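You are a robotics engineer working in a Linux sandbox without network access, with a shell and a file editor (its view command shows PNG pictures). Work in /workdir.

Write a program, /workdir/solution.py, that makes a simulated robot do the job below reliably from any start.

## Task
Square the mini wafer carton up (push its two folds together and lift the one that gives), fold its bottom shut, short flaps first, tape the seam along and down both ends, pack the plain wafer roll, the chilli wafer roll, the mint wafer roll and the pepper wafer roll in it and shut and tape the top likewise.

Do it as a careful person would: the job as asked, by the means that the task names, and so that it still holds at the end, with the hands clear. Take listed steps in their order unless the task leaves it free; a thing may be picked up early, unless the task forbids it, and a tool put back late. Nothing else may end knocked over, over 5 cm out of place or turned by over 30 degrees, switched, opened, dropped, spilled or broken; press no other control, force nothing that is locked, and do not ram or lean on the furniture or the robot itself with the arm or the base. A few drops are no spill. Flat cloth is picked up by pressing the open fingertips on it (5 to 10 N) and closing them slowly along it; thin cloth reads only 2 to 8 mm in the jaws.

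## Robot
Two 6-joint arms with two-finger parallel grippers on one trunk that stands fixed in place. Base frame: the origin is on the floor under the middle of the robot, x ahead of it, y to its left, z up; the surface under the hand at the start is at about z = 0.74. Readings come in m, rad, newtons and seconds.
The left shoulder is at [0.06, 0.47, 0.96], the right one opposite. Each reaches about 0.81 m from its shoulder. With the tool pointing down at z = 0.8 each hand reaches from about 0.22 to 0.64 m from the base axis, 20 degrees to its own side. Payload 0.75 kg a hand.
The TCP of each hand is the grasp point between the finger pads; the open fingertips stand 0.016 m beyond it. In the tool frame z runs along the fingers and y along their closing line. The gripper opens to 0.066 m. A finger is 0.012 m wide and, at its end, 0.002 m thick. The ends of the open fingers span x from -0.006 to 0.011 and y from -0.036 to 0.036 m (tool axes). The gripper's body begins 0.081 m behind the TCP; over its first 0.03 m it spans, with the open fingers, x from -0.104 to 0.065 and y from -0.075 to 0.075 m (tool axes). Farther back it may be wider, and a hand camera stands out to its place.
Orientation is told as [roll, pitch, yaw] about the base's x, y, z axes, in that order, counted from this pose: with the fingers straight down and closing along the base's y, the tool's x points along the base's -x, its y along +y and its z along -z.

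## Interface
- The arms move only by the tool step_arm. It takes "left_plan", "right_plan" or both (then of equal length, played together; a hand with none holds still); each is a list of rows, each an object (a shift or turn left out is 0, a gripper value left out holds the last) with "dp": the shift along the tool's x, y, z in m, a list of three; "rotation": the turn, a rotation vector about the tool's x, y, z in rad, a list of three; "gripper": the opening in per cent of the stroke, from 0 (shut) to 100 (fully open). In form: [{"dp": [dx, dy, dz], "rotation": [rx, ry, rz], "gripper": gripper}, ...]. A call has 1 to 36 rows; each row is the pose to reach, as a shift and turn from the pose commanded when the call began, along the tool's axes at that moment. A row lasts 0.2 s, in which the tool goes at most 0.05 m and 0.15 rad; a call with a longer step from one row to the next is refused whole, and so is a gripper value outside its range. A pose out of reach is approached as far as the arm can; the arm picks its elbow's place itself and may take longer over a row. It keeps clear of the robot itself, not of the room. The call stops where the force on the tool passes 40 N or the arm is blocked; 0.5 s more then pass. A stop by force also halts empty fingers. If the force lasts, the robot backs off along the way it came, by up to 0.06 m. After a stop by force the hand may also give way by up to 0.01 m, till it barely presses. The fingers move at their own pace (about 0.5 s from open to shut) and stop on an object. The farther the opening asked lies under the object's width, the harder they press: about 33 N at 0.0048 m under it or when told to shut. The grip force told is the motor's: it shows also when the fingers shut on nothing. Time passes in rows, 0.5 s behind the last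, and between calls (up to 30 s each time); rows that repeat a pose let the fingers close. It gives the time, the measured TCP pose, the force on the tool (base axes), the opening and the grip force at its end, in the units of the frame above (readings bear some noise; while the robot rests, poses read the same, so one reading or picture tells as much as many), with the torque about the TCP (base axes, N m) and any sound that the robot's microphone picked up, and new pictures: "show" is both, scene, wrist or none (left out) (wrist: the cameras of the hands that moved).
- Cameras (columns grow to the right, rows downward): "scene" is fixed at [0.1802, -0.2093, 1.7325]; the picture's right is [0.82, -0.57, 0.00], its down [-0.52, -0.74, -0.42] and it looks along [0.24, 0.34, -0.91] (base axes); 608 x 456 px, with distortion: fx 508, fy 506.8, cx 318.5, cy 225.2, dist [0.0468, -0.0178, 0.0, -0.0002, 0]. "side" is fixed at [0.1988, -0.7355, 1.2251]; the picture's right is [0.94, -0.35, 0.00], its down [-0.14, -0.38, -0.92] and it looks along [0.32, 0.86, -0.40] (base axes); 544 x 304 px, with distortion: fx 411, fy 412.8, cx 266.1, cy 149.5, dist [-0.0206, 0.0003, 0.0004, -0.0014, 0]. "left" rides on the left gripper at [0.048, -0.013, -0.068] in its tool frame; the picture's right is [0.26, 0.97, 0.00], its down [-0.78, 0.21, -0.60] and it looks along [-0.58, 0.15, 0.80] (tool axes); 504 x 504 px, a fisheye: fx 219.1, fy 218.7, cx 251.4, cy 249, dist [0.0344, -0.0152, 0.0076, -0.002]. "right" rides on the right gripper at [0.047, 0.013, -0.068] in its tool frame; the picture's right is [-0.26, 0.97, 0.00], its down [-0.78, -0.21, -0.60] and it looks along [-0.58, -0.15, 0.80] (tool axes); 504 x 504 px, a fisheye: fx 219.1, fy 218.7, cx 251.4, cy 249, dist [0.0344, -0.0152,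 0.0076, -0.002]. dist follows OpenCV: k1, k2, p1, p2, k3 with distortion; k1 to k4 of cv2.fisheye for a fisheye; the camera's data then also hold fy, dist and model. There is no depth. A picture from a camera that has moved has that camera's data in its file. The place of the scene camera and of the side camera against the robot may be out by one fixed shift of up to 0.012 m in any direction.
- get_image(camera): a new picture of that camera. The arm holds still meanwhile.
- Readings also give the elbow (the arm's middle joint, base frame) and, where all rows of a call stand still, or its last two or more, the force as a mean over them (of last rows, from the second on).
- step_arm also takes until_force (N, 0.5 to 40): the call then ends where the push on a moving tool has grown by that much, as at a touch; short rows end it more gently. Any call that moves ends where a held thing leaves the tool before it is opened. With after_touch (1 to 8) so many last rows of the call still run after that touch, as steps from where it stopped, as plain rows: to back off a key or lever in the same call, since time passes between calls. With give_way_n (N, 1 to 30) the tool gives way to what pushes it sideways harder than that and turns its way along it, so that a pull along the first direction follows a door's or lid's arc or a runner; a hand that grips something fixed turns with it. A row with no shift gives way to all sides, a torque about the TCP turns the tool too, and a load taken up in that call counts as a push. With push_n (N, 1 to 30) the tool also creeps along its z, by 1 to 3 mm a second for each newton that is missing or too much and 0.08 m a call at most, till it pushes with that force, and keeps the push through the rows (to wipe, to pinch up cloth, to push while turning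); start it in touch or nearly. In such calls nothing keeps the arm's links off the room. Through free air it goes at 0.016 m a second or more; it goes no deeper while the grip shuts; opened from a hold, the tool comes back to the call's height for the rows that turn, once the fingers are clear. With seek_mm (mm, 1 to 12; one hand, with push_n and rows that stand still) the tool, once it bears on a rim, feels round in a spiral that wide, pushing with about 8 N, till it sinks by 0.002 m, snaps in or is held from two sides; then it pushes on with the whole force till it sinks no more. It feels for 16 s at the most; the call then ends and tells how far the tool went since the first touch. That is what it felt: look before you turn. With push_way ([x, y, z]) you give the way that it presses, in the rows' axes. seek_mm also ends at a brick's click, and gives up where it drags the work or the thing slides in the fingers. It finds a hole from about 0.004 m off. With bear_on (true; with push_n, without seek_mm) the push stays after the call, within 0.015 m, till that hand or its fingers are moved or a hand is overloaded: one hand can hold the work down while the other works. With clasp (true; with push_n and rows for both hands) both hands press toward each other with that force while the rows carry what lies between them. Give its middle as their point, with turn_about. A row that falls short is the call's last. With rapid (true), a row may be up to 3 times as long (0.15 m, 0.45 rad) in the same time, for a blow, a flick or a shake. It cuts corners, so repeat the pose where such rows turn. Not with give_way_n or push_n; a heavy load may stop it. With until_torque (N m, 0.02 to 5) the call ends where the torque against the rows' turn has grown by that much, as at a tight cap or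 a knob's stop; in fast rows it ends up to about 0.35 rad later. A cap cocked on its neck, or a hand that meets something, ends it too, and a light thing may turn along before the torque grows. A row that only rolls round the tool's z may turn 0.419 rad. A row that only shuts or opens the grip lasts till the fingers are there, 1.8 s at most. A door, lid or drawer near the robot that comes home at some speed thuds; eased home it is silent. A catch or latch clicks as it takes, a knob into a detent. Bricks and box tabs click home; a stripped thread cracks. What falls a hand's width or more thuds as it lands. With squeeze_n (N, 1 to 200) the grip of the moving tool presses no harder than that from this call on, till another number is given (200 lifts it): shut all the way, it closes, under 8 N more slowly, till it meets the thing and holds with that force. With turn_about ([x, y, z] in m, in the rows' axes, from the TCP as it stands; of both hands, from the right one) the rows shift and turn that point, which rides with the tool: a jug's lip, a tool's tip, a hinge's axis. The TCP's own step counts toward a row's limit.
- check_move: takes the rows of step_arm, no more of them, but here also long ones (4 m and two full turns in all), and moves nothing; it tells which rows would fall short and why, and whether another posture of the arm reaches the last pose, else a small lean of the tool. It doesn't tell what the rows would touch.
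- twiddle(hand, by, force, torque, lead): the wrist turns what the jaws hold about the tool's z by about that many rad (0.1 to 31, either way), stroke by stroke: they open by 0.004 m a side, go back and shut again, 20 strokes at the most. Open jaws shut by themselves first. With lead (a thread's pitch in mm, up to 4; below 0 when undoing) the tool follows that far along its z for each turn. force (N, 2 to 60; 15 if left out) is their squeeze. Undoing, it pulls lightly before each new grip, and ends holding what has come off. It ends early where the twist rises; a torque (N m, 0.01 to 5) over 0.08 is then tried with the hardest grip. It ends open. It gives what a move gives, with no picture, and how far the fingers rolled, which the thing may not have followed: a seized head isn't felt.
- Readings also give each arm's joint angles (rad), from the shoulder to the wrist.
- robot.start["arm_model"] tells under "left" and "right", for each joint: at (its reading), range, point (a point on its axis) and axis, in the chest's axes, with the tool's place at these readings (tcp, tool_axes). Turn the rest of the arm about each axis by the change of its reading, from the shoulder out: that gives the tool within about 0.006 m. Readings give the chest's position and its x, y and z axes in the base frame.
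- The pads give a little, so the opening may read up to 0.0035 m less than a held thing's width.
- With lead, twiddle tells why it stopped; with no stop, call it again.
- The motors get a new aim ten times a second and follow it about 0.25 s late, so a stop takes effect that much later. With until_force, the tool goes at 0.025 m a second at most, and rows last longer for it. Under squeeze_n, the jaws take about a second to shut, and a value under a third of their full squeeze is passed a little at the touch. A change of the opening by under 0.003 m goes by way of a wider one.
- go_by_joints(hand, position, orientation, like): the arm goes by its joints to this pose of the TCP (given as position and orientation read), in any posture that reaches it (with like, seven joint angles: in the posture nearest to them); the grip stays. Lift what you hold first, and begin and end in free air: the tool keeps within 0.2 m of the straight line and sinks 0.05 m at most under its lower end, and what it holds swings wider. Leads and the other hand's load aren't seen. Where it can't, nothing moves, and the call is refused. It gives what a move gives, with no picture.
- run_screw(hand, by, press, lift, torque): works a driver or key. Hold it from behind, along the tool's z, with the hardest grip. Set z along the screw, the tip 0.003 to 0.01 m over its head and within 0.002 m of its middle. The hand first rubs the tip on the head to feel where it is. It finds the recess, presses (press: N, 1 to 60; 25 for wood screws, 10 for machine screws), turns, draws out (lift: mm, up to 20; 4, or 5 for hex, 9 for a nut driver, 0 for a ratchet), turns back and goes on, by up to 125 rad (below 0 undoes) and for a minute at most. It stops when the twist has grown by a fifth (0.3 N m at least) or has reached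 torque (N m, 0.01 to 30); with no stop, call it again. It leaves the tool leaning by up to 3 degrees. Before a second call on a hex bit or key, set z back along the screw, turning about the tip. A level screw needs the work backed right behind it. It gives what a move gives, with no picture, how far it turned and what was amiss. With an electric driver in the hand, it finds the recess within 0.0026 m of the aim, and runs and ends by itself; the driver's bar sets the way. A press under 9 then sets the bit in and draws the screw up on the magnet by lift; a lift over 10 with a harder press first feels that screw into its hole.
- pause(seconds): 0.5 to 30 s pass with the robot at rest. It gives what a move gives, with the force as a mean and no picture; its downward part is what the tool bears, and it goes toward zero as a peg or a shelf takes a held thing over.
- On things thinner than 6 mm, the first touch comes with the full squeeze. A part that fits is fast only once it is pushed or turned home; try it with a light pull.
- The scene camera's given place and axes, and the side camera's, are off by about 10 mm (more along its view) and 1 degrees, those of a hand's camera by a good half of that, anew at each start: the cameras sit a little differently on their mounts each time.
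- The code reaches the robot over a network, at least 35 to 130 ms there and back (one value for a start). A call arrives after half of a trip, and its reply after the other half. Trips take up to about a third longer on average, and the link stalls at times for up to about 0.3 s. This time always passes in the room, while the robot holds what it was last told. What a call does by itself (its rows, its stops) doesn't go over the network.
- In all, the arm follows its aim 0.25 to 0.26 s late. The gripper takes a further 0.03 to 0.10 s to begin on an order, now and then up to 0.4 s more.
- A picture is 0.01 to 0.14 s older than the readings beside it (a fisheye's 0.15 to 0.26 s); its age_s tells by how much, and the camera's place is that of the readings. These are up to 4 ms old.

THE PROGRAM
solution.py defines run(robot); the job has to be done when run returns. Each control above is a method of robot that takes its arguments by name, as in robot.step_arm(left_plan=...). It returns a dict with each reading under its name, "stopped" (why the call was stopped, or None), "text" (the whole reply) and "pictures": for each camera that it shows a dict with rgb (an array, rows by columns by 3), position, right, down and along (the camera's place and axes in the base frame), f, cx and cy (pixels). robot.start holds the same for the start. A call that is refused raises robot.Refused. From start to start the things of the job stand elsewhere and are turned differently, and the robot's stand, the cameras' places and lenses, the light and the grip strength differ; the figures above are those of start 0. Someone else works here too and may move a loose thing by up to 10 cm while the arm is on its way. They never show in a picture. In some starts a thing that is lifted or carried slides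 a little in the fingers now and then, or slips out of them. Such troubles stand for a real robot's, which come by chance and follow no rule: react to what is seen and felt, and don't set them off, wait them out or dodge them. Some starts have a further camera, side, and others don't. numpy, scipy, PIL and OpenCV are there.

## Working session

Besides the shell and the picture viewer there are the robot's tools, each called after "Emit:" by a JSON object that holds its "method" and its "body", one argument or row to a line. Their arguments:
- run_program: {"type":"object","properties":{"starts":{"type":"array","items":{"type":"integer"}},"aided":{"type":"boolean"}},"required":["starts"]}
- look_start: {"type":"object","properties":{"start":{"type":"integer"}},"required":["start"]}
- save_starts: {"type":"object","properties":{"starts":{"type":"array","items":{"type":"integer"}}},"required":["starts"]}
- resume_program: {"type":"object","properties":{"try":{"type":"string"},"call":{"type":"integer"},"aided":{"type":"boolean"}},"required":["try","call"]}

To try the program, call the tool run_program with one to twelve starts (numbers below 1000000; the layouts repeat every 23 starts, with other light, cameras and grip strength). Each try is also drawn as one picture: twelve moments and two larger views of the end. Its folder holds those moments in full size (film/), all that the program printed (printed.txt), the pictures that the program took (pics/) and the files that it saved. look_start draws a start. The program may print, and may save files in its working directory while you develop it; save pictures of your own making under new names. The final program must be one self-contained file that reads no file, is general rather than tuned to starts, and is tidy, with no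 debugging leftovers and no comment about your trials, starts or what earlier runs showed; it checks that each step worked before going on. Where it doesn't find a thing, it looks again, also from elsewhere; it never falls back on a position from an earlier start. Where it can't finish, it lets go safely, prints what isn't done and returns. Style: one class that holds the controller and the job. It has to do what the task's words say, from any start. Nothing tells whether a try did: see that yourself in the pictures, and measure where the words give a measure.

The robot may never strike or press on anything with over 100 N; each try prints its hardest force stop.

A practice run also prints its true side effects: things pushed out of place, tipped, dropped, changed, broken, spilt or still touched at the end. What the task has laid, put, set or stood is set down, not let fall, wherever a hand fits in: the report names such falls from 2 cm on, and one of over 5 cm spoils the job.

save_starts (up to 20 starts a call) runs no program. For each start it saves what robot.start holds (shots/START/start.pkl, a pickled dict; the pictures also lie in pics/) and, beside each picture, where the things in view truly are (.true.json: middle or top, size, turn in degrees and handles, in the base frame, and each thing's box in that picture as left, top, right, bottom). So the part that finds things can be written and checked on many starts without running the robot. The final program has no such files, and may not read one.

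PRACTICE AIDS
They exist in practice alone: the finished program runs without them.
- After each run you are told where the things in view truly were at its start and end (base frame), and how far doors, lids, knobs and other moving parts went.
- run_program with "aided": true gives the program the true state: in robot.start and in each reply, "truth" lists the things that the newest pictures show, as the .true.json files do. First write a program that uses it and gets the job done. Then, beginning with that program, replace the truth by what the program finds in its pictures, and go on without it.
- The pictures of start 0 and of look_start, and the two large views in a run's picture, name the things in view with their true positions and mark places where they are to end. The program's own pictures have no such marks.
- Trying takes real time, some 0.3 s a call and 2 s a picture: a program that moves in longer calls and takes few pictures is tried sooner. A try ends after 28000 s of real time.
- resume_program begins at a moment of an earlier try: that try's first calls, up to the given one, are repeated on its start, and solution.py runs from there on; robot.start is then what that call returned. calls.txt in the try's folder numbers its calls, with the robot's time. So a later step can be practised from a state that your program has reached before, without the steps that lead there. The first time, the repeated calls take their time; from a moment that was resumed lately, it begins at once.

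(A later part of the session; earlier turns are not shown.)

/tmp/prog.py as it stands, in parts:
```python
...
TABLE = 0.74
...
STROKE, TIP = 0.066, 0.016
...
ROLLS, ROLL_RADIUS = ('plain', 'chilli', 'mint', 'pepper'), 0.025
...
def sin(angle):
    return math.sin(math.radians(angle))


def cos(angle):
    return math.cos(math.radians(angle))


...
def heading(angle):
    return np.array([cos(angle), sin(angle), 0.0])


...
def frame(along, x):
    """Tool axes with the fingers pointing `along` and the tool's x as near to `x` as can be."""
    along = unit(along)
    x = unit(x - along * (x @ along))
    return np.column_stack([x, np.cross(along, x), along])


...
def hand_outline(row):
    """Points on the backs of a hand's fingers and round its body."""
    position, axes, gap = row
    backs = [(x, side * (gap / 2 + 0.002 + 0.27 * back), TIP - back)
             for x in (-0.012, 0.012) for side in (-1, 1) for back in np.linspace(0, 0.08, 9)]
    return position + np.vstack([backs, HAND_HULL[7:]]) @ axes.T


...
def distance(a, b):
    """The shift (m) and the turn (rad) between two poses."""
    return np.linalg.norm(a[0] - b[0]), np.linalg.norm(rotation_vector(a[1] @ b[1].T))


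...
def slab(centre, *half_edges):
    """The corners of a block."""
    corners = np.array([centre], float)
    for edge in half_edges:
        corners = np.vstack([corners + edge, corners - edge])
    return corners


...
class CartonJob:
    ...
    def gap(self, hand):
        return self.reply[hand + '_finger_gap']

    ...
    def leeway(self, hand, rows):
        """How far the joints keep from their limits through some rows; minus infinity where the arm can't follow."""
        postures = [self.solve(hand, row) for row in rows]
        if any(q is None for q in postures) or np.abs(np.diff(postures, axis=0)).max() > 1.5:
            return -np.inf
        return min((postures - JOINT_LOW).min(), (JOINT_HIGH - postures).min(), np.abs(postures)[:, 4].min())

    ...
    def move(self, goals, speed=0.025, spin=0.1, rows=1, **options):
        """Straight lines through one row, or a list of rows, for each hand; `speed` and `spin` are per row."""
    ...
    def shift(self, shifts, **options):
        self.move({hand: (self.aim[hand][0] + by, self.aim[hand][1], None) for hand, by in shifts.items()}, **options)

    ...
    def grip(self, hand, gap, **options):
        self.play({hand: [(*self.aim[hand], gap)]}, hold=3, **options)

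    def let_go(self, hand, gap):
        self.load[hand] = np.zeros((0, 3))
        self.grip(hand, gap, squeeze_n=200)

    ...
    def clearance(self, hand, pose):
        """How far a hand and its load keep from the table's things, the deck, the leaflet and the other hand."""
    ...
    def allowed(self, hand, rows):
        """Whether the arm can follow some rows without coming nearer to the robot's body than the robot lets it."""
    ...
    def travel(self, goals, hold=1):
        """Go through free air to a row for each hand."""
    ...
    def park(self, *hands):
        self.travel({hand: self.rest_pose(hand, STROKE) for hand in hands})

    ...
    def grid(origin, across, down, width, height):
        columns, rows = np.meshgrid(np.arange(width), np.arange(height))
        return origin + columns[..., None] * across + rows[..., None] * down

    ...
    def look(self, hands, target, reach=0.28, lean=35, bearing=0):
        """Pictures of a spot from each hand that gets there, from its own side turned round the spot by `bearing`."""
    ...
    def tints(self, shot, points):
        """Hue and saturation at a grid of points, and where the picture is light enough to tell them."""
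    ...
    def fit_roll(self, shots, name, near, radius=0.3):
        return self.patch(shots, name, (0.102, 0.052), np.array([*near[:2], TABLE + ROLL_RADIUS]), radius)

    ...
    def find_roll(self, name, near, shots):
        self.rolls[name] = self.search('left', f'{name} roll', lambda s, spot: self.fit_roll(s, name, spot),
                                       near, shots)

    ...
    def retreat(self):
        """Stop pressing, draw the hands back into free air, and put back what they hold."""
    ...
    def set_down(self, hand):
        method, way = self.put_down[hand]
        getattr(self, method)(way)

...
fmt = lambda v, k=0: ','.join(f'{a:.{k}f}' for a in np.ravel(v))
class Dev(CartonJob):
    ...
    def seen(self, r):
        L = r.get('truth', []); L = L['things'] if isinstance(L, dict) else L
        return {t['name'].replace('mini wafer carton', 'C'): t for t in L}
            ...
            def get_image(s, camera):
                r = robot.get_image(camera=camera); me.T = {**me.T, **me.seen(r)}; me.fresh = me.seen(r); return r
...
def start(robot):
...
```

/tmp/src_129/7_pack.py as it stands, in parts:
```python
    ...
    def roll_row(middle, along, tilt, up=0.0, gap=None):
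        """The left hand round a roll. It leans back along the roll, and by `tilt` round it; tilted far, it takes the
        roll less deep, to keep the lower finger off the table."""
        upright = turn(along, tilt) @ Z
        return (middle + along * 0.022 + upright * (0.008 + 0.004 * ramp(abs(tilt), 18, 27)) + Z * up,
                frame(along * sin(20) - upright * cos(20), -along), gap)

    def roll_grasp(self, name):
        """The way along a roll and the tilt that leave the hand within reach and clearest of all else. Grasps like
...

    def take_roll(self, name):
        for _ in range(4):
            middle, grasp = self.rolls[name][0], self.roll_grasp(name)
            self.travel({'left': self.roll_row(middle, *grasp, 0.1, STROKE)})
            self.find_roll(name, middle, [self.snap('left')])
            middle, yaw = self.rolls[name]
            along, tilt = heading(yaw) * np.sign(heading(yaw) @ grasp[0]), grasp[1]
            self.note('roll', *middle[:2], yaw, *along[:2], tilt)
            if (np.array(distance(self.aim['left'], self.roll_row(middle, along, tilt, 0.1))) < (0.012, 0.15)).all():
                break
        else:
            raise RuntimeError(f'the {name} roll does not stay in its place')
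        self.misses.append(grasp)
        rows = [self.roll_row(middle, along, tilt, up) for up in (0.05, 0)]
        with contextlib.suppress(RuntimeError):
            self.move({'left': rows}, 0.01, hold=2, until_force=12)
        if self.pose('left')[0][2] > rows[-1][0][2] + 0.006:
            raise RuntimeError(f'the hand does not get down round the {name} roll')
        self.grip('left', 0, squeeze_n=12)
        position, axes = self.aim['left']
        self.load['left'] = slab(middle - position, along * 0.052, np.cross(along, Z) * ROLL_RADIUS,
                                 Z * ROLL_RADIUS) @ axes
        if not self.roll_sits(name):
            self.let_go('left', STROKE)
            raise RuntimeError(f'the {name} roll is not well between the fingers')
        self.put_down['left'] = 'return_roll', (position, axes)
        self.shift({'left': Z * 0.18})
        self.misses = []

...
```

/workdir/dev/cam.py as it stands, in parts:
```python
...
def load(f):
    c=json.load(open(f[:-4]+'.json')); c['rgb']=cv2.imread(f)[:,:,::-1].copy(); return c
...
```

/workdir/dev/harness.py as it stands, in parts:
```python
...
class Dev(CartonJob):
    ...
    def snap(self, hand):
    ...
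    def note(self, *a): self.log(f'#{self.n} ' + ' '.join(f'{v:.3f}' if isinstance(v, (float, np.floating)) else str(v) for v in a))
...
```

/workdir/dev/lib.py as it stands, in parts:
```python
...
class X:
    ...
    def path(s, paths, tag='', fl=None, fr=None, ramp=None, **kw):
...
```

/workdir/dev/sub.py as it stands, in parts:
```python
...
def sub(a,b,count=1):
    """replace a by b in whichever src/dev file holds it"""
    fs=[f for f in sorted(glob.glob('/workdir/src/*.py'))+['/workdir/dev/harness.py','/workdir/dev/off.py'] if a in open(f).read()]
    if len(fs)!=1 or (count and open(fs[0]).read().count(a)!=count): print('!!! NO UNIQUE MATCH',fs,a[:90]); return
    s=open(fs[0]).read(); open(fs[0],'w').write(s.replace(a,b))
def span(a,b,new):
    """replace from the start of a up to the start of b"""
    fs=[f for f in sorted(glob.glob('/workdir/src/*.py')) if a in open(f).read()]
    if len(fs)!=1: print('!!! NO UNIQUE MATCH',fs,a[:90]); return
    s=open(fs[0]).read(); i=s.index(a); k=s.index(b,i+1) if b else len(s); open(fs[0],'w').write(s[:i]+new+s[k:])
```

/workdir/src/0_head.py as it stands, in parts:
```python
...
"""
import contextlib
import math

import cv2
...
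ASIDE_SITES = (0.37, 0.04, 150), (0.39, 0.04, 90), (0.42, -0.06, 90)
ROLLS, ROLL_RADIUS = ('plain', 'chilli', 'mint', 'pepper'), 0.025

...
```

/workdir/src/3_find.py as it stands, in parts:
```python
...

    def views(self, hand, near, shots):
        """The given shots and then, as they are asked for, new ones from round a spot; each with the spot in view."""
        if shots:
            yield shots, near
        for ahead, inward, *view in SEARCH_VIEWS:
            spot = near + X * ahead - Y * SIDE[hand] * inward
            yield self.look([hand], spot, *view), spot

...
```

View /tmp/a.png

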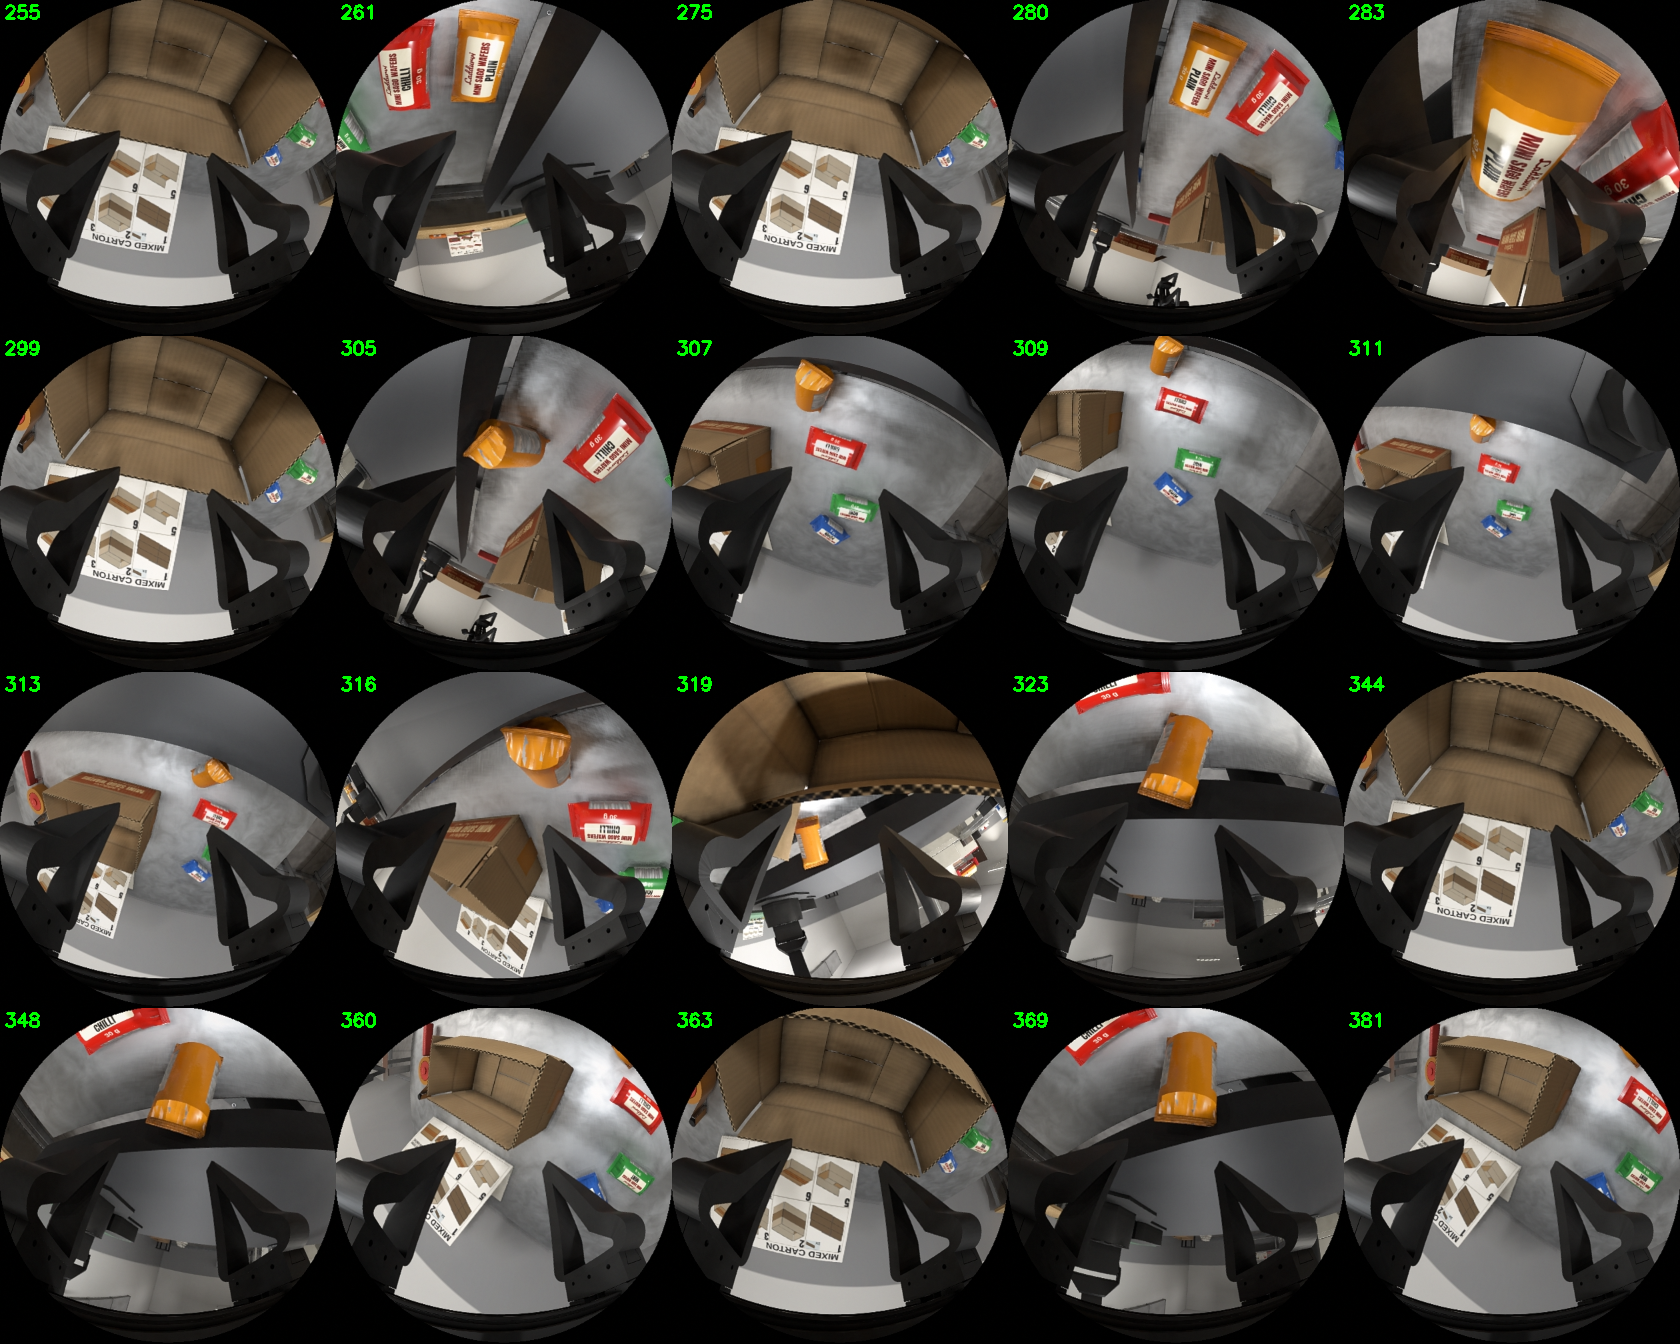

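```bash
cd /workdir; grep -n "def look" -A32 src/2_vision.py; grep -n "def grid" -A8 src/2_vision.py; grep -n "def camera" -A22 src/2_vision.py; cat dev/b.py; ls -t dev/*.py | head -8; cat $(ls -t dev/*.py | grep -v solution | head -1) | head -50; ls runs/129_start276/*.pkl | grep -v shot | head -20
```

```text
182:    def look(self, hands, target, reach=0.28, lean=35, bearing=0):
183-        """Pictures of a spot from each hand that gets there, from its own side turned round the spot by `bearing`."""
184-        goals = {}
185-        for hand in hands:
186-            for more, out in ((0, 0), (8, 0), (8, 0.04), (16, 0.04), (-15, 0), (24, 0.08), (-30, 0), (30, 0.15)):
187-                away = heading(SIDE[hand] * (105 + bearing)) * sin(lean + more) + Z * cos(lean + more)
188-                axes = frame(-away, -X)
189-                goals[hand] = target + away * (reach + out) - axes @ self.mount[hand][0], axes, STROKE
190-                if self.solve(hand, goals[hand], margin=0.1) is not None \
191-                        and self.clearance(hand, goals[hand])[[0, 1, 2, -1]].min() > 0.02:
192-                    break
193-        goals = {hand: goal for hand, goal in goals.items() if self.solve(hand, goal) is not None}
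194-        if goals:
195-            self.travel(goals)
196-        return [self.snap(hand) for hand in goals]
197-
44:    def grid(origin, across, down, width, height):
45-        columns, rows = np.meshgrid(np.arange(width), np.arange(height))
46-        return origin + columns[..., None] * across + rows[..., None] * down
47-
48-    def features(self, shot, plane):
49-        """Marks in a shot that is flattened onto a plane: their spots, descriptors, places and rays."""
50-        grey = cv2.cvtColor(self.sample(shot, self.grid(*plane)), cv2.COLOR_RGB2GRAY)
51-        block = np.ones((9, 9), np.uint8)
52-        lit = cv2.erode((cv2.morphologyEx(grey, cv2.MORPH_CLOSE, block) > 60).astype(np.uint8), block)
23:    def camera(self, shot):
24-        """Where the camera of a shot truly was."""
25-        hand = shot['hand']
26-        position, axes = forward(hand, shot['q'] + self.offset[hand])
27-        return position + axes @ self.mount[hand][0], axes @ self.mount[hand][1]
28-
29-    def pixels(self, shot, points):
30-        place, view = self.camera(shot)
31-        x, y, z = np.moveaxis((points - place) @ view, -1, 0)
32-        radius = np.hypot(x, y) + 1e-9
33-        angle = np.arctan2(radius, z)
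34-        bent = angle * np.polyval([*shot['dist'][::-1], 1], angle ** 2)
35-        scale = np.where(angle < 1.3, bent, 9) / radius
36-        return ((shot['f'] * x * scale + shot['cx']).astype(np.float32),
37-                (shot['fy'] * y * scale + shot['cy']).astype(np.float32))
38-
39-    def sample(self, shot, points):
40-        """The colours that a shot shows at a grid of points."""
41-        return cv2.remap(np.ascontiguousarray(shot['rgb']), *self.pixels(shot, points), cv2.INTER_LINEAR)
42-
43-    @staticmethod
44-    def grid(origin, across, down, width, height):
45-        columns, rows = np.meshgrid(np.arange(width), np.arange(height))
#!/usr/bin/env python3
"""b.py exp.py [run_folder_prefix call]: solution.py = src + harness + exp;  b.py: the clean program"""
import sys,glob,base64,zlib,subprocess,os
src=''.join(open(f).read() for f in sorted(glob.glob('/workdir/src/*.py')))
if len(sys.argv)>1:
    blob=''
    if len(sys.argv)>2:
        run=sorted(glob.glob(f'/workdir/runs/{sys.argv[2]}*'),key=len)[0]; blob=base64.b64encode(zlib.compress(open(f'{run}/state_{sys.argv[3]}.pkl','rb').read())).decode(); print(run)
    src+=open('/workdir/dev/harness.py').read()+open(sys.argv[1]).read()+f'\nBLOB={blob!r}\n'
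else:
    import re; src=re.sub(r'(?m)^ +self\.(note|check|mark)\(.*\)\n','',src)
compile(src,'solution.py','exec'); open('/workdir/solution.py','w').write(src); subprocess.run('date')
dev/solution_129.py
dev/e.py
dev/tabs2.py
dev/solution_122.py
dev/lint.py
dev/drop.py
dev/harness.py
dev/sq.py
def run(robot):
    j=start(robot); j.checking=False
    j.survey(j.calibrate()); j.park('left','right')
    def tr(name):
        T={}
        for c in ('scene','side'):
            if c in j.cams: T.update(j.seen(robot.get_image(camera=c))); j.n+=1
        t=T.get(name+' wafer roll'); return f"{fmt(np.array(t['centre'])*1000)} tilt {t['tilt']}" if t else '?'
    for name,pitch in (('chilli',0),('mint',30),('chilli',50),('mint',65),('chilli',75)):
        try:
            j.find_roll(name,j.rolls[name][0],())
            middle=j.rolls[name][0]; along,tilt=j.roll_grasp(name); p,A,_=j.roll_row(middle,along,0)
            for sgn in (1,-1):
                B=A@about_y(math.radians(sgn*pitch))
                if B[:,2]@along<=A[:,2]@along: break
            if j.solve('left',(p,B)) is None:
                along=-along; p,A,_=j.roll_row(middle,along,0); B=A@about_y(math.radians(sgn*pitch))
            j.travel({'left':(p+Z*0.12,B,STROKE)}); j.move({'left':(p,B,None)},0.01,hold=2); j.grip('left',0,squeeze_n=12)
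            j.load['left']=slab(middle-p,along*0.052,np.cross(along,Z)*ROLL_RADIUS,Z*ROLL_RADIUS)@A
            j.shift({'left':Z*0.15}); j.move({'left':(p+Z*0.15,A,None)}); a=tr(name); s=j.roll_sits(name)
            j.return_roll((p,A)); j.park('left'); print(name,pitch,'along',fmt(along,1),'held',a,'sits',s,'-> laid',tr(name),'from',fmt(middle*1000))
        except RuntimeError as e: print(name,pitch,e); j.load['left']=np.zeros((0,3)); j.retreat()
runs/129_start276/state_1.pkl
runs/129_start276/state_10.pkl
runs/129_start276/state_100.pkl
runs/129_start276/state_101.pkl
runs/129_start276/state_102.pkl
runs/129_start276/state_103.pkl
runs/129_start276/state_104.pkl
runs/129_start276/state_105.pkl
runs/129_start276/state_106.pkl
runs/129_start276/state_107.pkl
runs/129_start276/state_108.pkl
runs/129_start276/state_109.pkl
runs/129_start276/state_11.pkl
runs/129_start276/state_111.pkl
runs/129_start276/state_112.pkl
runs/129_start276/state_113.pkl
runs/129_start276/state_114.pkl
runs/129_start276/state_115.pkl
runs/129_start276/state_116.pkl
runs/129_start276/state_117.pkl
```

```bash
cd /workdir; cat > /tmp/e.py <<'E'
import sys; sys.path.insert(0,'/workdir/dev')
from sub import *
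sub("""ROLLS, ROLL_RADIUS = ('plain', 'chilli', 'mint', 'pepper'), 0.025""",
    """ROLLS, ROLL_RADIUS, ROLL_LENGTH = ('plain', 'chilli', 'mint', 'pepper'), 0.025, 0.084""")
sub('''    def views(self, hand, near, shots):''',
'''    def fit_standing_roll(self, shots, name, near):
        """The top of a roll that stands on its end, or None. On that level, only such a roll fills all views alike."""
        points = self.grid(near * [1, 1, 0] + Z * (TABLE + ROLL_LENGTH) - (X + Y) * 0.3, X * 0.002, Y * 0.002, 300, 300)
        lit = np.array([self.tints(shot, points)[2] for shot in shots], np.float32)
        shares = [cv2.medianBlur(self.shares(shot, points, [name])[0][..., 0], 5) for shot in shots]
        top = cv2.getStructuringElement(cv2.MORPH_ELLIPSE, (25, 25))
        filled = cv2.filter2D(np.maximum(shares, 1 - lit).min(axis=0) * (lit.sum(axis=0) > 2), -1, top / top.sum())
        self.note('standing', filled.max(), *points[filled > filled.max() - 0.05].mean(axis=0))
        return points[filled > filled.max() - 0.05].mean(axis=0) if filled.max() > 0.6 else None

    def views(self, hand, near, shots):''')
span('''    def take_roll(self, name):''','''        self.misses.append(grasp)''',
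'''    def lay_over(self, name, top):
        """Take a roll that stands on its end from above, and lay it down where there is most room."""
        def rows(along, lean):
            axes = frame(along * sin(lean) - Z * cos(lean), -along)
            return [(top + Z * up, axes, STROKE) for up in (0.1, 0.04, -0.02)]

        def merit(track):
            room = min(*self.clearance('left', track[-1])[[1, 2, 4]], self.room(hand_outline(track[-1]), but=name))
            return min(room, 0.02) + 0.02 * min(self.leeway('left', track), 0.45)

        def space(spot):
            return min(self.room(slab(spot, X * 0.03, Y * 0.05, 0 * Z), but=name), 0.08) - 0.1 * abs(spot[0] - 0.38)

        tracks = sorted((rows(heading(yaw), 20) for yaw in range(0, 360, 15)), key=merit, reverse=True)
        track = next((track for track in tracks if self.allowed('left', track)), None)
        if not track:
            raise RuntimeError(f'the {name} roll stands out of reach')
        spot = max((np.array([x, y, TABLE + ROLL_RADIUS]) for x in np.arange(0.28, 0.5, 0.02) for y in (0.38, 0.45)),
                   key=space)
        self.travel({'left': track[0]})
        self.move({'left': track[1:]}, 0.01, hold=2, until_force=12)
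        self.grip('left', 0, squeeze_n=12)
        if not 0.04 < self.gap('left') < 0.056:
            self.let_go('left', STROKE)
            raise RuntimeError(f'the {name} roll is not well between the fingers')
        self.load['left'] = slab(-Z * 0.026, X * ROLL_RADIUS, Y * ROLL_RADIUS, Z * 0.05) @ track[0][1]
        self.put_down['left'] = 'return_roll', (spot + Y * 0.008 + Z * 0.008, frame(-Y * sin(25) - Z * cos(25), -Y))
        self.rolls[name] = spot, 90
        self.shift({'left': Z * 0.12})
        self.set_down('left')

    def see_roll(self, name):
        """Look for a roll from several sides, and lay it down if it stands on its end."""
        near = self.rolls[name][0]
        shots = [shot for view, _ in itertools.islice(self.views('left', near, ()), 4) for shot in view]
        top = self.fit_standing_roll(shots, name, near)
        if top is not None:
            self.lay_over(name, self.fit_standing_roll(shots + self.look(['left'], top, 0.2, 0), name, top))
        self.find_roll(name, self.rolls[name][0], shots if top is None else ())

    def take_roll(self, name):
        for attempt in range(4):
            if attempt or self.misses:
                self.see_roll(name)
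            grasp, last = self.roll_grasp(name), self.rolls[name]
            self.travel({'left': self.roll_row(last[0], *grasp, 0.1, STROKE)})
            found = self.fit_roll([self.snap('left')], name, last[0])
            middle, yaw = self.rolls[name] = found or last
            along, tilt = heading(yaw) * np.sign(heading(yaw) @ grasp[0]), grasp[1]
            self.note('roll', *middle[:2], yaw, *along[:2], tilt)
            off = distance(self.aim['left'], self.roll_row(middle, along, tilt, 0.1))
            if found and off[0] < 0.012 and off[1] < 0.15:
                break
        else:
            raise RuntimeError(f'the {name} roll does not stay in its place')
''')
sub("import contextlib\n","import contextlib\nimport itertools\n")
E
cat dev/sub.py; python /tmp/e.py; grep -n "self.misses.append" -B3 -A3 src/7_pack.py; grep -h " roll " runs/129_start*/notes.txt | wc -l; grep -n "turn the carton over" runs/129_start276/notes.txt runs/129_start276/printed.txt; cat dev/harness.py
```

```text
import glob
def sub(a,b,count=1):
    """replace a by b in whichever src/dev file holds it"""
    fs=[f for f in sorted(glob.glob('/workdir/src/*.py'))+['/workdir/dev/harness.py','/workdir/dev/off.py'] if a in open(f).read()]
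    if len(fs)!=1 or (count and open(fs[0]).read().count(a)!=count): print('!!! NO UNIQUE MATCH',fs,a[:90]); return
    s=open(fs[0]).read(); open(fs[0],'w').write(s.replace(a,b))
def span(a,b,new):
    """replace from the start of a up to the start of b"""
    fs=[f for f in sorted(glob.glob('/workdir/src/*.py')) if a in open(f).read()]
    if len(fs)!=1: print('!!! NO UNIQUE MATCH',fs,a[:90]); return
    s=open(fs[0]).read(); i=s.index(a); k=s.index(b,i+1) if b else len(s); open(fs[0],'w').write(s[:i]+new+s[k:])
98-                break
99-        else:
100-            raise RuntimeError(f'the {name} roll does not stay in its place')
101:        self.misses.append(grasp)
102-        rows = [self.roll_row(middle, along, tilt, up) for up in (0.05, 0)]
103-        with contextlib.suppress(RuntimeError):
104-            self.move({'left': rows}, 0.01, hold=2, until_force=12)
191
runs/129_start276/notes.txt:54:== turn the carton over #236 t=526


# ---- development harness (not part of the final program)
import pickle, base64, sys, zlib, time, traceback
np.set_printoptions(precision=4, suppress=True, linewidth=170)
fmt = lambda v, k=0: ','.join(f'{a:.{k}f}' for a in np.ravel(v))
class Dev(CartonJob):
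    n = 0; verbose = False; T = {}
    def state(self): return {k: v for k, v in self.__dict__.items() if k not in ('robot', 'reply', 'verbose', 'checking')}
    def mark(self, name=''):
        self.lastreply = {k: v for k, v in self.reply.items() if k not in ('pictures', 'truth')}
        pickle.dump(self.state(), open(f'state_{self.n}.pkl', 'wb'))
        if name: self.log(f'== {name} #{self.n} t={self.reply["time"]:.0f}')
    def call(self, control, **a):
        CartonJob.call(self, control, **a); self.n += 1
        self.moved = [h for h in HANDS if h + '_plan' in a]
    def play(self, tracks, **o):
        s0 = len(self.sounds); f = sys._getframe(1)
        while f.f_code.co_name in ('move', 'shift', 'sweep', 'grip', 'play', 'press', 'release', 'roll_tape'): f = f.f_back
        who = f.f_code.co_name
        try: CartonJob.play(self, tracks, **o)
        finally:
            L = self.reply; t = f'#{self.n} {who}'
            for h in tracks:
                p, R = self.pose(h); t += f" |{h[0]} {fmt((p+R[:,2]*TIP)*1000)} e={fmt((p-self.aim[h][0])*1000)} F={fmt(L.get(h+'_mean force', L[h+'_wrist_force']))} g={self.gap(h)*1000:.0f}/{L[h+'_finger_force']:.0f}"
            t += ' ' + self.sounds[s0:][:120] + (' STOP ' + L['stopped'][:70] if L['stopped'] else '')
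            open('moves.txt', 'a').write(t + '\n'); self.mark()
            if L['stopped'] or (self.verbose and who != 'travel'): print(t)
    def seen(self, r):
        L = r.get('truth', []); L = L['things'] if isinstance(L, dict) else L
        return {t['name'].replace('mini wafer carton', 'C'): t for t in L}
    def snap(self, hand):
        robot = self.robot; me = self
        class Tap:
            def get_image(s, camera):
                r = robot.get_image(camera=camera); me.T = {**me.T, **me.seen(r)}; me.fresh = me.seen(r); return r
        self.robot = Tap()
        try: shot = CartonJob.snap(self, hand)
        finally: self.robot = robot
        self.n += 1; shot['n'] = self.n; shot['T'] = self.fresh
        pickle.dump({**shot, 'rgb': cv2.imencode('.png', shot['rgb'])[1]}, open(f'shot_{self.n}.pkl', 'wb')); self.mark()
        return shot
    def describe(self, T):
        a = lambda n: f"{T[n]['now']:.0f}" if n in T else '?'
        o = 'wall ' + next((a(k) for k in ('C left wall', 'C right wall', 'C back wall') if k in T), '?')
        for e in ('bottom', 'top'): o += f" {e[:3]} " + '/'.join(a(f'C {w} {e} flap') for w in ('front', 'back', 'left', 'right'))
        for p, q in (('C', 'C back wall'), ('C left wall', 'C right wall')):
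            if p in T and q in T: o += f" c={fmt((np.array(T[p]['centre'])+T[q]['centre'])*500)}"; break
        if 'C' in T: o += f" yaw {T['C']['yaw']:.0f} tilt {T['C']['tilt']}"
        return o
    def truth(self, tag='', cams=('scene', 'side')):
        T = {}
        for c in cams:
            if c in self.cams: T.update(self.seen(self.robot.get_image(camera=c))); self.n += 1
        self.mark(); print(f'#{self.n} {tag}', self.describe(T), self.roller(T)); return T
    def roller(self, T):
        if not getattr(self, 'held', None) or 'red tape gun' not in T: return ''
        t = T['red tape gun']; p, R = self.pose('right'); o, G = self.gun_frame(self.held); u = heading(self.box['yaw']); B = np.array([u, np.cross(Z, u), Z])
        H = np.array(t['handles'][0]); d = np.array(t['centre']) - H; c = R @ G[:, 2]; d0 = unit(d); n = unit(np.cross(c, d0)); a = d0 * cos(10.3) - n * sin(10.3); b = d0 * sin(10.3) + n * cos(10.3)
        return f"roller {fmt(B @ (H + 0.23 * a - 0.03 * b - self.top()) * 1000)} est {fmt(B @ (p + R @ (o + G @ ROLLER) - self.top()) * 1000)} g={self.gap('right')*1000:.1f}/{self.reply['right_finger_force']:.0f}" 
    checking = True
    def check(self, tag):
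        if self.checking: self.truth(tag)
    def log(self, t):
        open('notes.txt', 'a').write(t + '\n')
        if self.checking: print(t)
    def note(self, *a): self.log(f'#{self.n} ' + ' '.join(f'{v:.3f}' if isinstance(v, (float, np.floating)) else str(v) for v in a))
    def fit(self, *a, **k):
        r = CartonJob.fit(self, *a, **k); self.fits = getattr(self, 'fits', [])[-30:] + [r[1]]; return r
    def find_box(self, *c, **k):
        self.T = {}; self.fits = []
        try: CartonJob.find_box(self, *c, **k)
        finally:
            b = self.box; self.mark(); self.log(f"#{self.n} box {fmt([b['x']*1000,b['y']*1000])} yaw {b['yaw']:.0f} roll {b['roll']} sh {b['shear']:.0f} fl {fmt([b[f] for f in FLAPS])} fit {fmt(self.fits[:4],2)} || {self.describe(self.T)}")
def start(robot):
    if not BLOB:
        j = Dev(robot); j.cams = list(robot.start['pictures']); return j
    j = Dev.__new__(Dev); j.robot = robot; j.__dict__.update(pickle.loads(zlib.decompress(base64.b64decode(BLOB))))
    j.outcomes = getattr(j, 'outcomes', []); j.gun_taken = getattr(j, 'gun_taken', False); j.taped = j.taped or set()
    j.strip_laid = getattr(j, 'strip_laid', False); j.put_down = getattr(j, 'put_down', {})
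    j.squarings = getattr(j, 'squarings', 0); j.strips = getattr(j, 'strips', 0); j.misses = getattr(j, 'misses', []) or []; j.long_flaps_set = getattr(j, 'long_flaps_set', min(j.box['near'], j.box['far']) > 40 if j.box else False)
    j.reply = {**getattr(j, 'lastreply', {}), **robot.start}
    return j
def go_on(j, first, count=99):
    """run the stages from the one whose name holds `first`"""
    stages = j.stages(); k = next(k for k, s in enumerate(stages) if first in s[0]); j.stages = lambda: stages[k:k + count]
    Dev.state = lambda self: {k: v for k, v in self.__dict__.items() if k not in ('robot', 'reply', 'verbose', 'checking', 'stages')}
    j.work()
```

```bash
cd /workdir; cat > /tmp/e.py <<'E'
import sys; sys.path.insert(0,'/workdir/dev')
from sub import *
sub("(spot + Y * 0.008 + Z * 0.008, frame(","(spot, frame(")
span('''    def see_roll(self, name):''','''    def take_roll(self, name):''',
'''    def see_roll(self, name):
        """Look for a roll from several sides, and lay it down if it stands on its end."""
        near = self.rolls[name][0]
        shots = [shot for view, _ in itertools.islice(self.views('left', near, ()), 4) for shot in view]
        top = self.fit_standing_roll(shots, name, near)
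        if top is not None:
            top = self.fit_standing_roll(shots + self.look(['left'], top, 0.2, 0), name, top)
        if top is not None:
            self.lay_over(name, top)
            shots = ()
        self.find_roll(name, self.rolls[name][0], shots)

''')
E
python /tmp/e.py
cat > dev/e.py <<'E'
def tr(j,name):
    T={}
    for c in ('scene','side'):
        if c in j.cams: T.update(j.seen(j.robot.get_image(camera=c))); j.n+=1
    t=T.get(name+' wafer roll'); return f"{fmt(np.array(t['centre'])*1000)} tilt {t['tilt']}" if t else '?'
def stand(j,name,at):
    j.find_roll(name,j.rolls[name][0],())
    middle,yaw=j.rolls[name]
    along=heading(yaw)*np.sign(heading(yaw)[1]); A=frame(along*sin(35)-Z*cos(35),-along); p=middle+along*0.022+Z*0.002
    if middle[0]<0.26:
        along,tilt=-along,-18; p,A,_=j.roll_row(middle,along,tilt)
        g=j.roll_grasp(name); j.misses=[]; j.take_roll(name) if 0 else None
    j.travel({'left':(p+Z*0.12,A,STROKE)}); j.move({'left':(p,A,None)},0.01,hold=2); j.grip('left',0,squeeze_n=12)
    j.load['left']=slab(middle-p,along*0.052,np.cross(along,Z)*ROLL_RADIUS,Z*ROLL_RADIUS)@A
    j.shift({'left':Z*0.16})
    # tool axes that have the roll's axis upright
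    a=A.T@along; best=None
    for yaw in range(0,360,20):
        u=heading(yaw); B=np.column_stack([Z,u,np.cross(Z,u)])@np.column_stack([a,Y,np.cross(a,Y)]).T
        q=np.array([*at,TABLE+0.064]); rows=[(q+Z*0.12,B,None),(q,B,None)]
        j.load['left'],keep=np.zeros((0,3)),j.load['left']
        m=min(*j.clearance('left',rows[1])[[1,2,4]],j.room(hand_outline((q,B,STROKE)),but=name),0.02)+0.02*min(j.leeway('left',rows),0.45); j.load['left']=keep
        if best is None or m>best[0]: best=m,rows
    m,rows=best
    j.travel({'left':rows[0]}); j.move({'left':rows[1]},0.01,hold=2); j.let_go('left',STROKE); j.shift({'left':Z*0.14},speed=0.012); j.park('left')
    print('STOOD',name,f'{m:.3f}',tr(j,name))
def run(robot):
    j=start(robot); j.checking=False
    j.note=lambda *a: print('  ',*[f'{v:.3f}' if isinstance(v,(float,np.floating)) else v for v in a])
    Dev.state=lambda self:{}
    for name,at in (('chilli',(0.31,0.3)),('pepper',(0.53,0.27)),('mint',(0.42,0.24)),('chilli',(0.29,0.23))):
        try:
            stand(j,name,at); j.misses=[]
            j.take_roll(name); print('held',tr(j,name)); j.set_down('left'); j.park('left'); print('LAID',name,tr(j,name),fmt(j.rolls[name][0]*1000))
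        except RuntimeError as e: print(name,'ERR',e,tr(j,name)); j.retreat()
E
python dev/b.py dev/e.py 129_start276 236
```

```text
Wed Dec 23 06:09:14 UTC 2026
/workdir/runs/129_start276
```

Emit:
{"method": "resume_program", "body": {
  "try": "129_start276",
  "call": 236,
  "aided": true
}}

```text
start 276: the program crashed; ended at 550 s after 12 calls; force stops 0; side effects: roll chilli is still touched; picture: runs/131_start276/film.png
truly, at the start (base frame, m): mini wafer carton middle [0.469, 0.064, 0.742], turned -104.0 degrees; plain wafer roll middle [0.23, 0.271, 0.765], turned -89.0 degrees; mini wafer carton inside top [0.435, 0.072, 0.816], turned -104.0 degrees; chilli wafer roll middle [0.305, 0.28, 0.765], turned -93.0 degrees; mint wafer roll middle [0.423, 0.352, 0.765], turned -86.0 degrees; pepper wafer roll middle [0.518, 0.318, 0.765], turned -118.0 degrees; mini wafer carton back bottom flap middle [0.358, -0.058, 0.751], turned to 0.0 degrees (shut 90.0, open 0.0); mini wafer carton right bottom flap middle [0.35, -0.105, 0.744], turned to -0.0 degrees (shut 90.0, open 0.0); mini wafer carton front bottom flap middle [0.393, 0.083, 0.742], turned to 0.0 degrees (shut 90.0, open 0.0); mini wafer carton back wall middle [0.433, -0.077, 0.751], turned to 178.0 degrees (shut 90.0, open 0.0); mini wafer carton left bottom flap middle [0.409, 0.128, 0.748], turned to 0.0 degrees (shut 90.0, open 0.0); mini wafer carton left wall middle [0.48, 0.11, 0.748], turned to 2.0 degrees (shut 90.0, open 0.0); mini wafer carton back top flap middle [0.508, -0.096, 0.751], turned to 0.0 degrees (shut 90.0, open 0.0); mini wafer carton front top flap middle [0.544, 0.044, 0.742], turned to 0.0 degrees (shut 90.0, open 0.0); mini wafer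 carton left top flap middle [0.552, 0.092, 0.748], turned to 0.0 degrees (shut 90.0, open 0.0); red tape gun middle [0.384, -0.326, 0.769], turned 10.0 degrees
truly, at the end (base frame, m): mini wafer carton middle [0.45, 0.015, 0.782], turned -90.0 degrees; plain wafer roll middle [0.23, 0.271, 0.765], turned -89.0 degrees; mini wafer carton inside top [0.375, 0.015, 0.748], turned -90.0 degrees; chilli wafer roll middle [0.317, 0.297, 0.904], turned -83.0 degrees; mint wafer roll middle [0.423, 0.352, 0.765], turned -86.0 degrees; pepper wafer roll middle [0.518, 0.318, 0.765], turned -118.0 degrees; mini wafer carton left top flap middle [0.375, 0.136, 0.856], turned to 0.0 degrees (shut 90.0, open 0.0); mini wafer carton right top flap middle [0.376, -0.108, 0.856], turned to -0.0 degrees (shut 90.0, open 0.0); mini wafer carton left wall middle [0.375, 0.136, 0.782], turned to 89.1 degrees (shut 90.0, open 0.0); mini wafer carton left bottom flap middle [0.376, 0.099, 0.746], turned to 89.8 degrees (shut 90.0, open 0.0); mini wafer carton front top flap middle [0.449, 0.015, 0.86], turned to 1.2 degrees (shut 90.0, open 0.0); mini wafer carton back top flap middle [0.301, 0.013, 0.86], turned to 0.2 degrees (shut 90.0, open 0.0); mini wafer carton right wall middle [0.376, -0.108, 0.782], turned to 89.1 degrees (shut 90.0, open 0.0); mini wafer carton back wall middle [0.301, 0.013, 0.782], turned to 90.9 degrees (shut 90.0, open 0.0); mini wafer carton right bottom flap middle [0.375, -0.071, 0.746], turned to 89.8 degrees (shut 90.0, open 0.0); red tape gun middle [0.394, -0.329, 0.769], turned 10.0 degrees
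truly, parts that move: mini wafer carton back bottom flap turns from 90 (shut) to 0 (open) degrees: 0 at the start, 0 to 90.3 on the way, 90.1 at the end; mini wafer carton right bottom flap turns from 90 (shut) to 0 (open) degrees: -0 at the start, -0 to 106.4 on the way, 89.8 at the end; mini wafer carton front bottom flap turns from 90 (shut) to 0 (open) degrees: 0 at the start, 0 to 90.3 on the way, 90.1 at the end; mini wafer carton back wall turns from 90 (shut) to 0 (open) degrees: 178 at the start, 45 to 178 on the way, 90.9 at the end; mini wafer carton left bottom flap turns from 90 (shut) to 0 (open) degrees: 0 at the start, 0 to 106.9 on the way, 89.8 at the end; mini wafer carton left wall turns from 90 (shut) to 0 (open) degrees: 2 at the start, 2 to 135 on the way, 89.1 at the end; mini wafer carton back top flap turns from 90 (shut) to 0 (open) degrees: 0 at the start, -2.5 to 2.7 on the way, 0.2 at the end; mini wafer carton front top flap turns from 90 (shut) to 0 (open) degrees: 0 at the start, -1.3 to 4 on the way, 1.2 at the end
chilli ERR the left arm does not reach [0.31  0.3   0.824] 317,297,904 tilt 95
Traceback (most recent call last):
  File "solution.py", line 2035, in run
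    stand(j,name,at); j.misses=[]
    ~~~~~^^^^^^^^^^^
  File "solution.py", line 2027, in stand
    j.travel({'left':rows[0]}); j.move({'left':rows[1]},0.01,hold=2); j.let_go('left',STROKE); j.shift({'left':Z*0.14},speed=0.012); j.park('left')
                                ~~~~~~^^^^^^^^^^^^^^^^^^^^^^^^^^^^^^
  File "solution.py", line 355, in move
    self.play(tracks, **options)
    ~~~~~~~~~^^^^^^^^^^^^^^^^^^^
  File "solution.py", line 1935, in play
    try: CartonJob.play(self, tracks, **o)
         ~~~~~~~~~~~~~~^^^^^^^^^^^^^^^^^^^
  File "solution.py", line 316, in play
    plans = {hand: self.commands(hand, track + track[-1:] * (count + hold - len(track)), push[hand], rise or count)
                   ~~~~~~~~~~~~~^^^^^^^^^^^^^^^^^^^^^^^^^^^^^^^^^^^^^^^^^^^^^^^^^^^^^^^^^^^^^^^^^^^^^^^^^^^^^^^^^^^
  File "solution.py", line 305, in commands
    raise RuntimeError(f'the {hand} arm does not reach {np.round(row[0], 3)}')
RuntimeError: the left arm does not reach [0.31  0.3   0.824]

During handling of the above exception, another exception occurred:

Traceback (most recent call last):
  File "solution.py", line 2037, in run
    except RuntimeError as e: print(name,'ERR',e,tr(j,name)); j.retreat()
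                                                              ~~~~~~~~~^^
  File "solution.py", line 1813, in retreat
    self.set_down(hand)
    ~~~~~~~~~~~~~^^^^^^
  File "solution.py", line 1817, in set_down
    method, way = self.put_down[hand]
                  ~~~~~~~~~~~~~^^^^^^
KeyError: 'left'
```

```bash
cd /workdir; python - <<'E'
s=open('dev/e.py').read()
s=s.replace("rows=[(q+Z*0.12,B,None),(q,B,None)]","rows=[(q+Z*h,B,None) for h in (0.12,0.09,0.06,0.03,0.015,0)]")
s=s.replace("j.clearance('left',rows[1])","j.clearance('left',rows[-1])").replace("+0.02*min(j.leeway('left',rows),0.45)","+0.1*min(j.leeway('left',rows),0.3)")
s=s.replace("j.move({'left':rows[1]},0.01,hold=2); j.let_go","j.move({'left':rows[-1]},0.01,hold=2); j.let_go")
s=s.replace("    j.shift({'left':Z*0.16})\n","    j.put_down['left']='return_roll',(p,A); j.shift({'left':Z*0.16})\n")
s=s.replace("A=frame(along*sin(35)-Z*cos(35),-along)","A=frame(along*sin(42)-Z*cos(42),-along)").replace("p=middle+along*0.022+Z*0.002","p=middle+along*0.022+Z*0.006")
s=s.replace("    m,rows=best\n","    m,rows=best; print('stage',m,j.leeway('left',rows))\n")
open('dev/e.py','w').write(s)
E
python dev/b.py dev/e.py 129_start276 236
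```

```text
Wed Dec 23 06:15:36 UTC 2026
/workdir/runs/129_start276
```

Emit:
{"method": "resume_program", "body": {
  "try": "129_start276",
  "call": 236,
  "aided": true
}}

```text
start 276: the program ran to its end; ended at 726 s after 82 calls; force stops 0; side effects: none; picture: runs/132_start276/film.png
truly, at the start (base frame, m): mini wafer carton middle [0.469, 0.064, 0.742], turned -104.0 degrees; plain wafer roll middle [0.23, 0.271, 0.765], turned -89.0 degrees; mini wafer carton inside top [0.435, 0.072, 0.816], turned -104.0 degrees; chilli wafer roll middle [0.305, 0.28, 0.765], turned -93.0 degrees; mint wafer roll middle [0.423, 0.352, 0.765], turned -86.0 degrees; pepper wafer roll middle [0.518, 0.318, 0.765], turned -118.0 degrees; mini wafer carton back bottom flap middle [0.358, -0.058, 0.751], turned to 0.0 degrees (shut 90.0, open 0.0); mini wafer carton right bottom flap middle [0.35, -0.105, 0.744], turned to -0.0 degrees (shut 90.0, open 0.0); mini wafer carton front bottom flap middle [0.393, 0.083, 0.742], turned to 0.0 degrees (shut 90.0, open 0.0); mini wafer carton back wall middle [0.433, -0.077, 0.751], turned to 178.0 degrees (shut 90.0, open 0.0); mini wafer carton left bottom flap middle [0.409, 0.128, 0.748], turned to 0.0 degrees (shut 90.0, open 0.0); mini wafer carton left wall middle [0.48, 0.11, 0.748], turned to 2.0 degrees (shut 90.0, open 0.0); mini wafer carton back top flap middle [0.508, -0.096, 0.751], turned to 0.0 degrees (shut 90.0, open 0.0); mini wafer carton front top flap middle [0.544, 0.044, 0.742], turned to 0.0 degrees (shut 90.0, open 0.0); mini wafer carton left top flap middle [0.552, 0.092, 0.748], turned to 0.0 degrees (shut 90.0, open 0.0); red tape gun middle [0.384, -0.326, 0.769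], turned 10.0 degrees
truly, at the end (base frame, m): mini wafer carton middle [0.45, 0.015, 0.782], turned -90.0 degrees; plain wafer roll middle [0.23, 0.271, 0.765], turned -89.0 degrees; mini wafer carton inside top [0.375, 0.015, 0.748], turned -90.0 degrees; chilli wafer roll middle [0.303, 0.326, 0.765], turned -94.0 degrees; mint wafer roll middle [0.421, 0.374, 0.765], turned -87.0 degrees; pepper wafer roll middle [0.529, 0.335, 0.765], turned -119.0 degrees; red tape gun middle [0.394, -0.329, 0.769], turned 10.0 degrees; mini wafer carton left top flap middle [0.375, 0.136, 0.856], turned to 0.0 degrees (shut 90.0, open 0.0); mini wafer carton right top flap middle [0.376, -0.108, 0.856], turned to -0.0 degrees (shut 90.0, open 0.0); mini wafer carton left wall middle [0.375, 0.136, 0.782], turned to 89.1 degrees (shut 90.0, open 0.0); mini wafer carton right wall middle [0.376, -0.108, 0.782], turned to 89.1 degrees (shut 90.0, open 0.0); mini wafer carton left bottom flap middle [0.376, 0.099, 0.746], turned to 89.8 degrees (shut 90.0, open 0.0)
truly, parts that move: mini wafer carton back bottom flap turns from 90 (shut) to 0 (open) degrees: 0 at the start, 0 to 90.1 on the way, 90.1 at the end; mini wafer carton right bottom flap turns from 90 (shut) to 0 (open) degrees: -0 at the start, -0 to 89.8 on the way, 89.8 at the end; mini wafer carton front bottom flap turns from 90 (shut) to 0 (open) degrees: 0 at the start, 0 to 90.1 on the way, 90.1 at the end; mini wafer carton back wall turns from 90 (shut) to 0 (open) degrees: 178 at the start, 90.9 to 178 on the way, 90.9 at the end; mini wafer carton left bottom flap turns from 90 (shut) to 0 (open) degrees: 0 at the start, 0 to 89.8 on the way, 89.8 at the end; mini wafer carton left wall turns from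 90 (shut) to 0 (open) degrees: 2 at the start, 2 to 89.1 on the way, 89.1 at the end; mini wafer carton back top flap turns from 90 (shut) to 0 (open) degrees: 0 at the start, 0 to 0.2 on the way, 0.2 at the end; mini wafer carton front top flap turns from 90 (shut) to 0 (open) degrees: 0 at the start, 0 to 1.2 on the way, 1.2 at the end
stage -inf -inf
chilli ERR the left arm does not reach [0.31  0.3   0.924] 304,280,926 tilt 0
stage -inf -inf
pepper ERR the left arm does not reach [0.53  0.27  0.894] 537,265,899 tilt 93
stage -inf -inf
mint ERR the left arm does not reach [0.42  0.24  0.864] 428,235,904 tilt 90
stage -inf -inf
chilli ERR the left arm does not reach [0.29  0.23  0.924] 304,302,927 tilt 0
```

```bash
cd /workdir; python - <<'E'
s=open('dev/e.py').read()
i=s.index("    along=heading(yaw)*np.sign"); k=s.index("    j.travel({'left':(p+Z*0.12,A,STROKE)})")
s=s[:i]+"""    along=heading(yaw)*np.sign(heading(yaw)[1]); p=middle+along*0.022+Z*0.004
    A=max((frame(-along*sin(38)-Z*cos(38),along*w) for w in (1,-1)),key=lambda A:j.leeway('left',[(p+Z*0.16,A),(p,A)]))
"""+s[k:]
open('dev/e.py','w').write(s)
E
python dev/b.py dev/e.py 129_start276 236
```

```text
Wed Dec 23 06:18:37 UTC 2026
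/workdir/runs/129_start276
```

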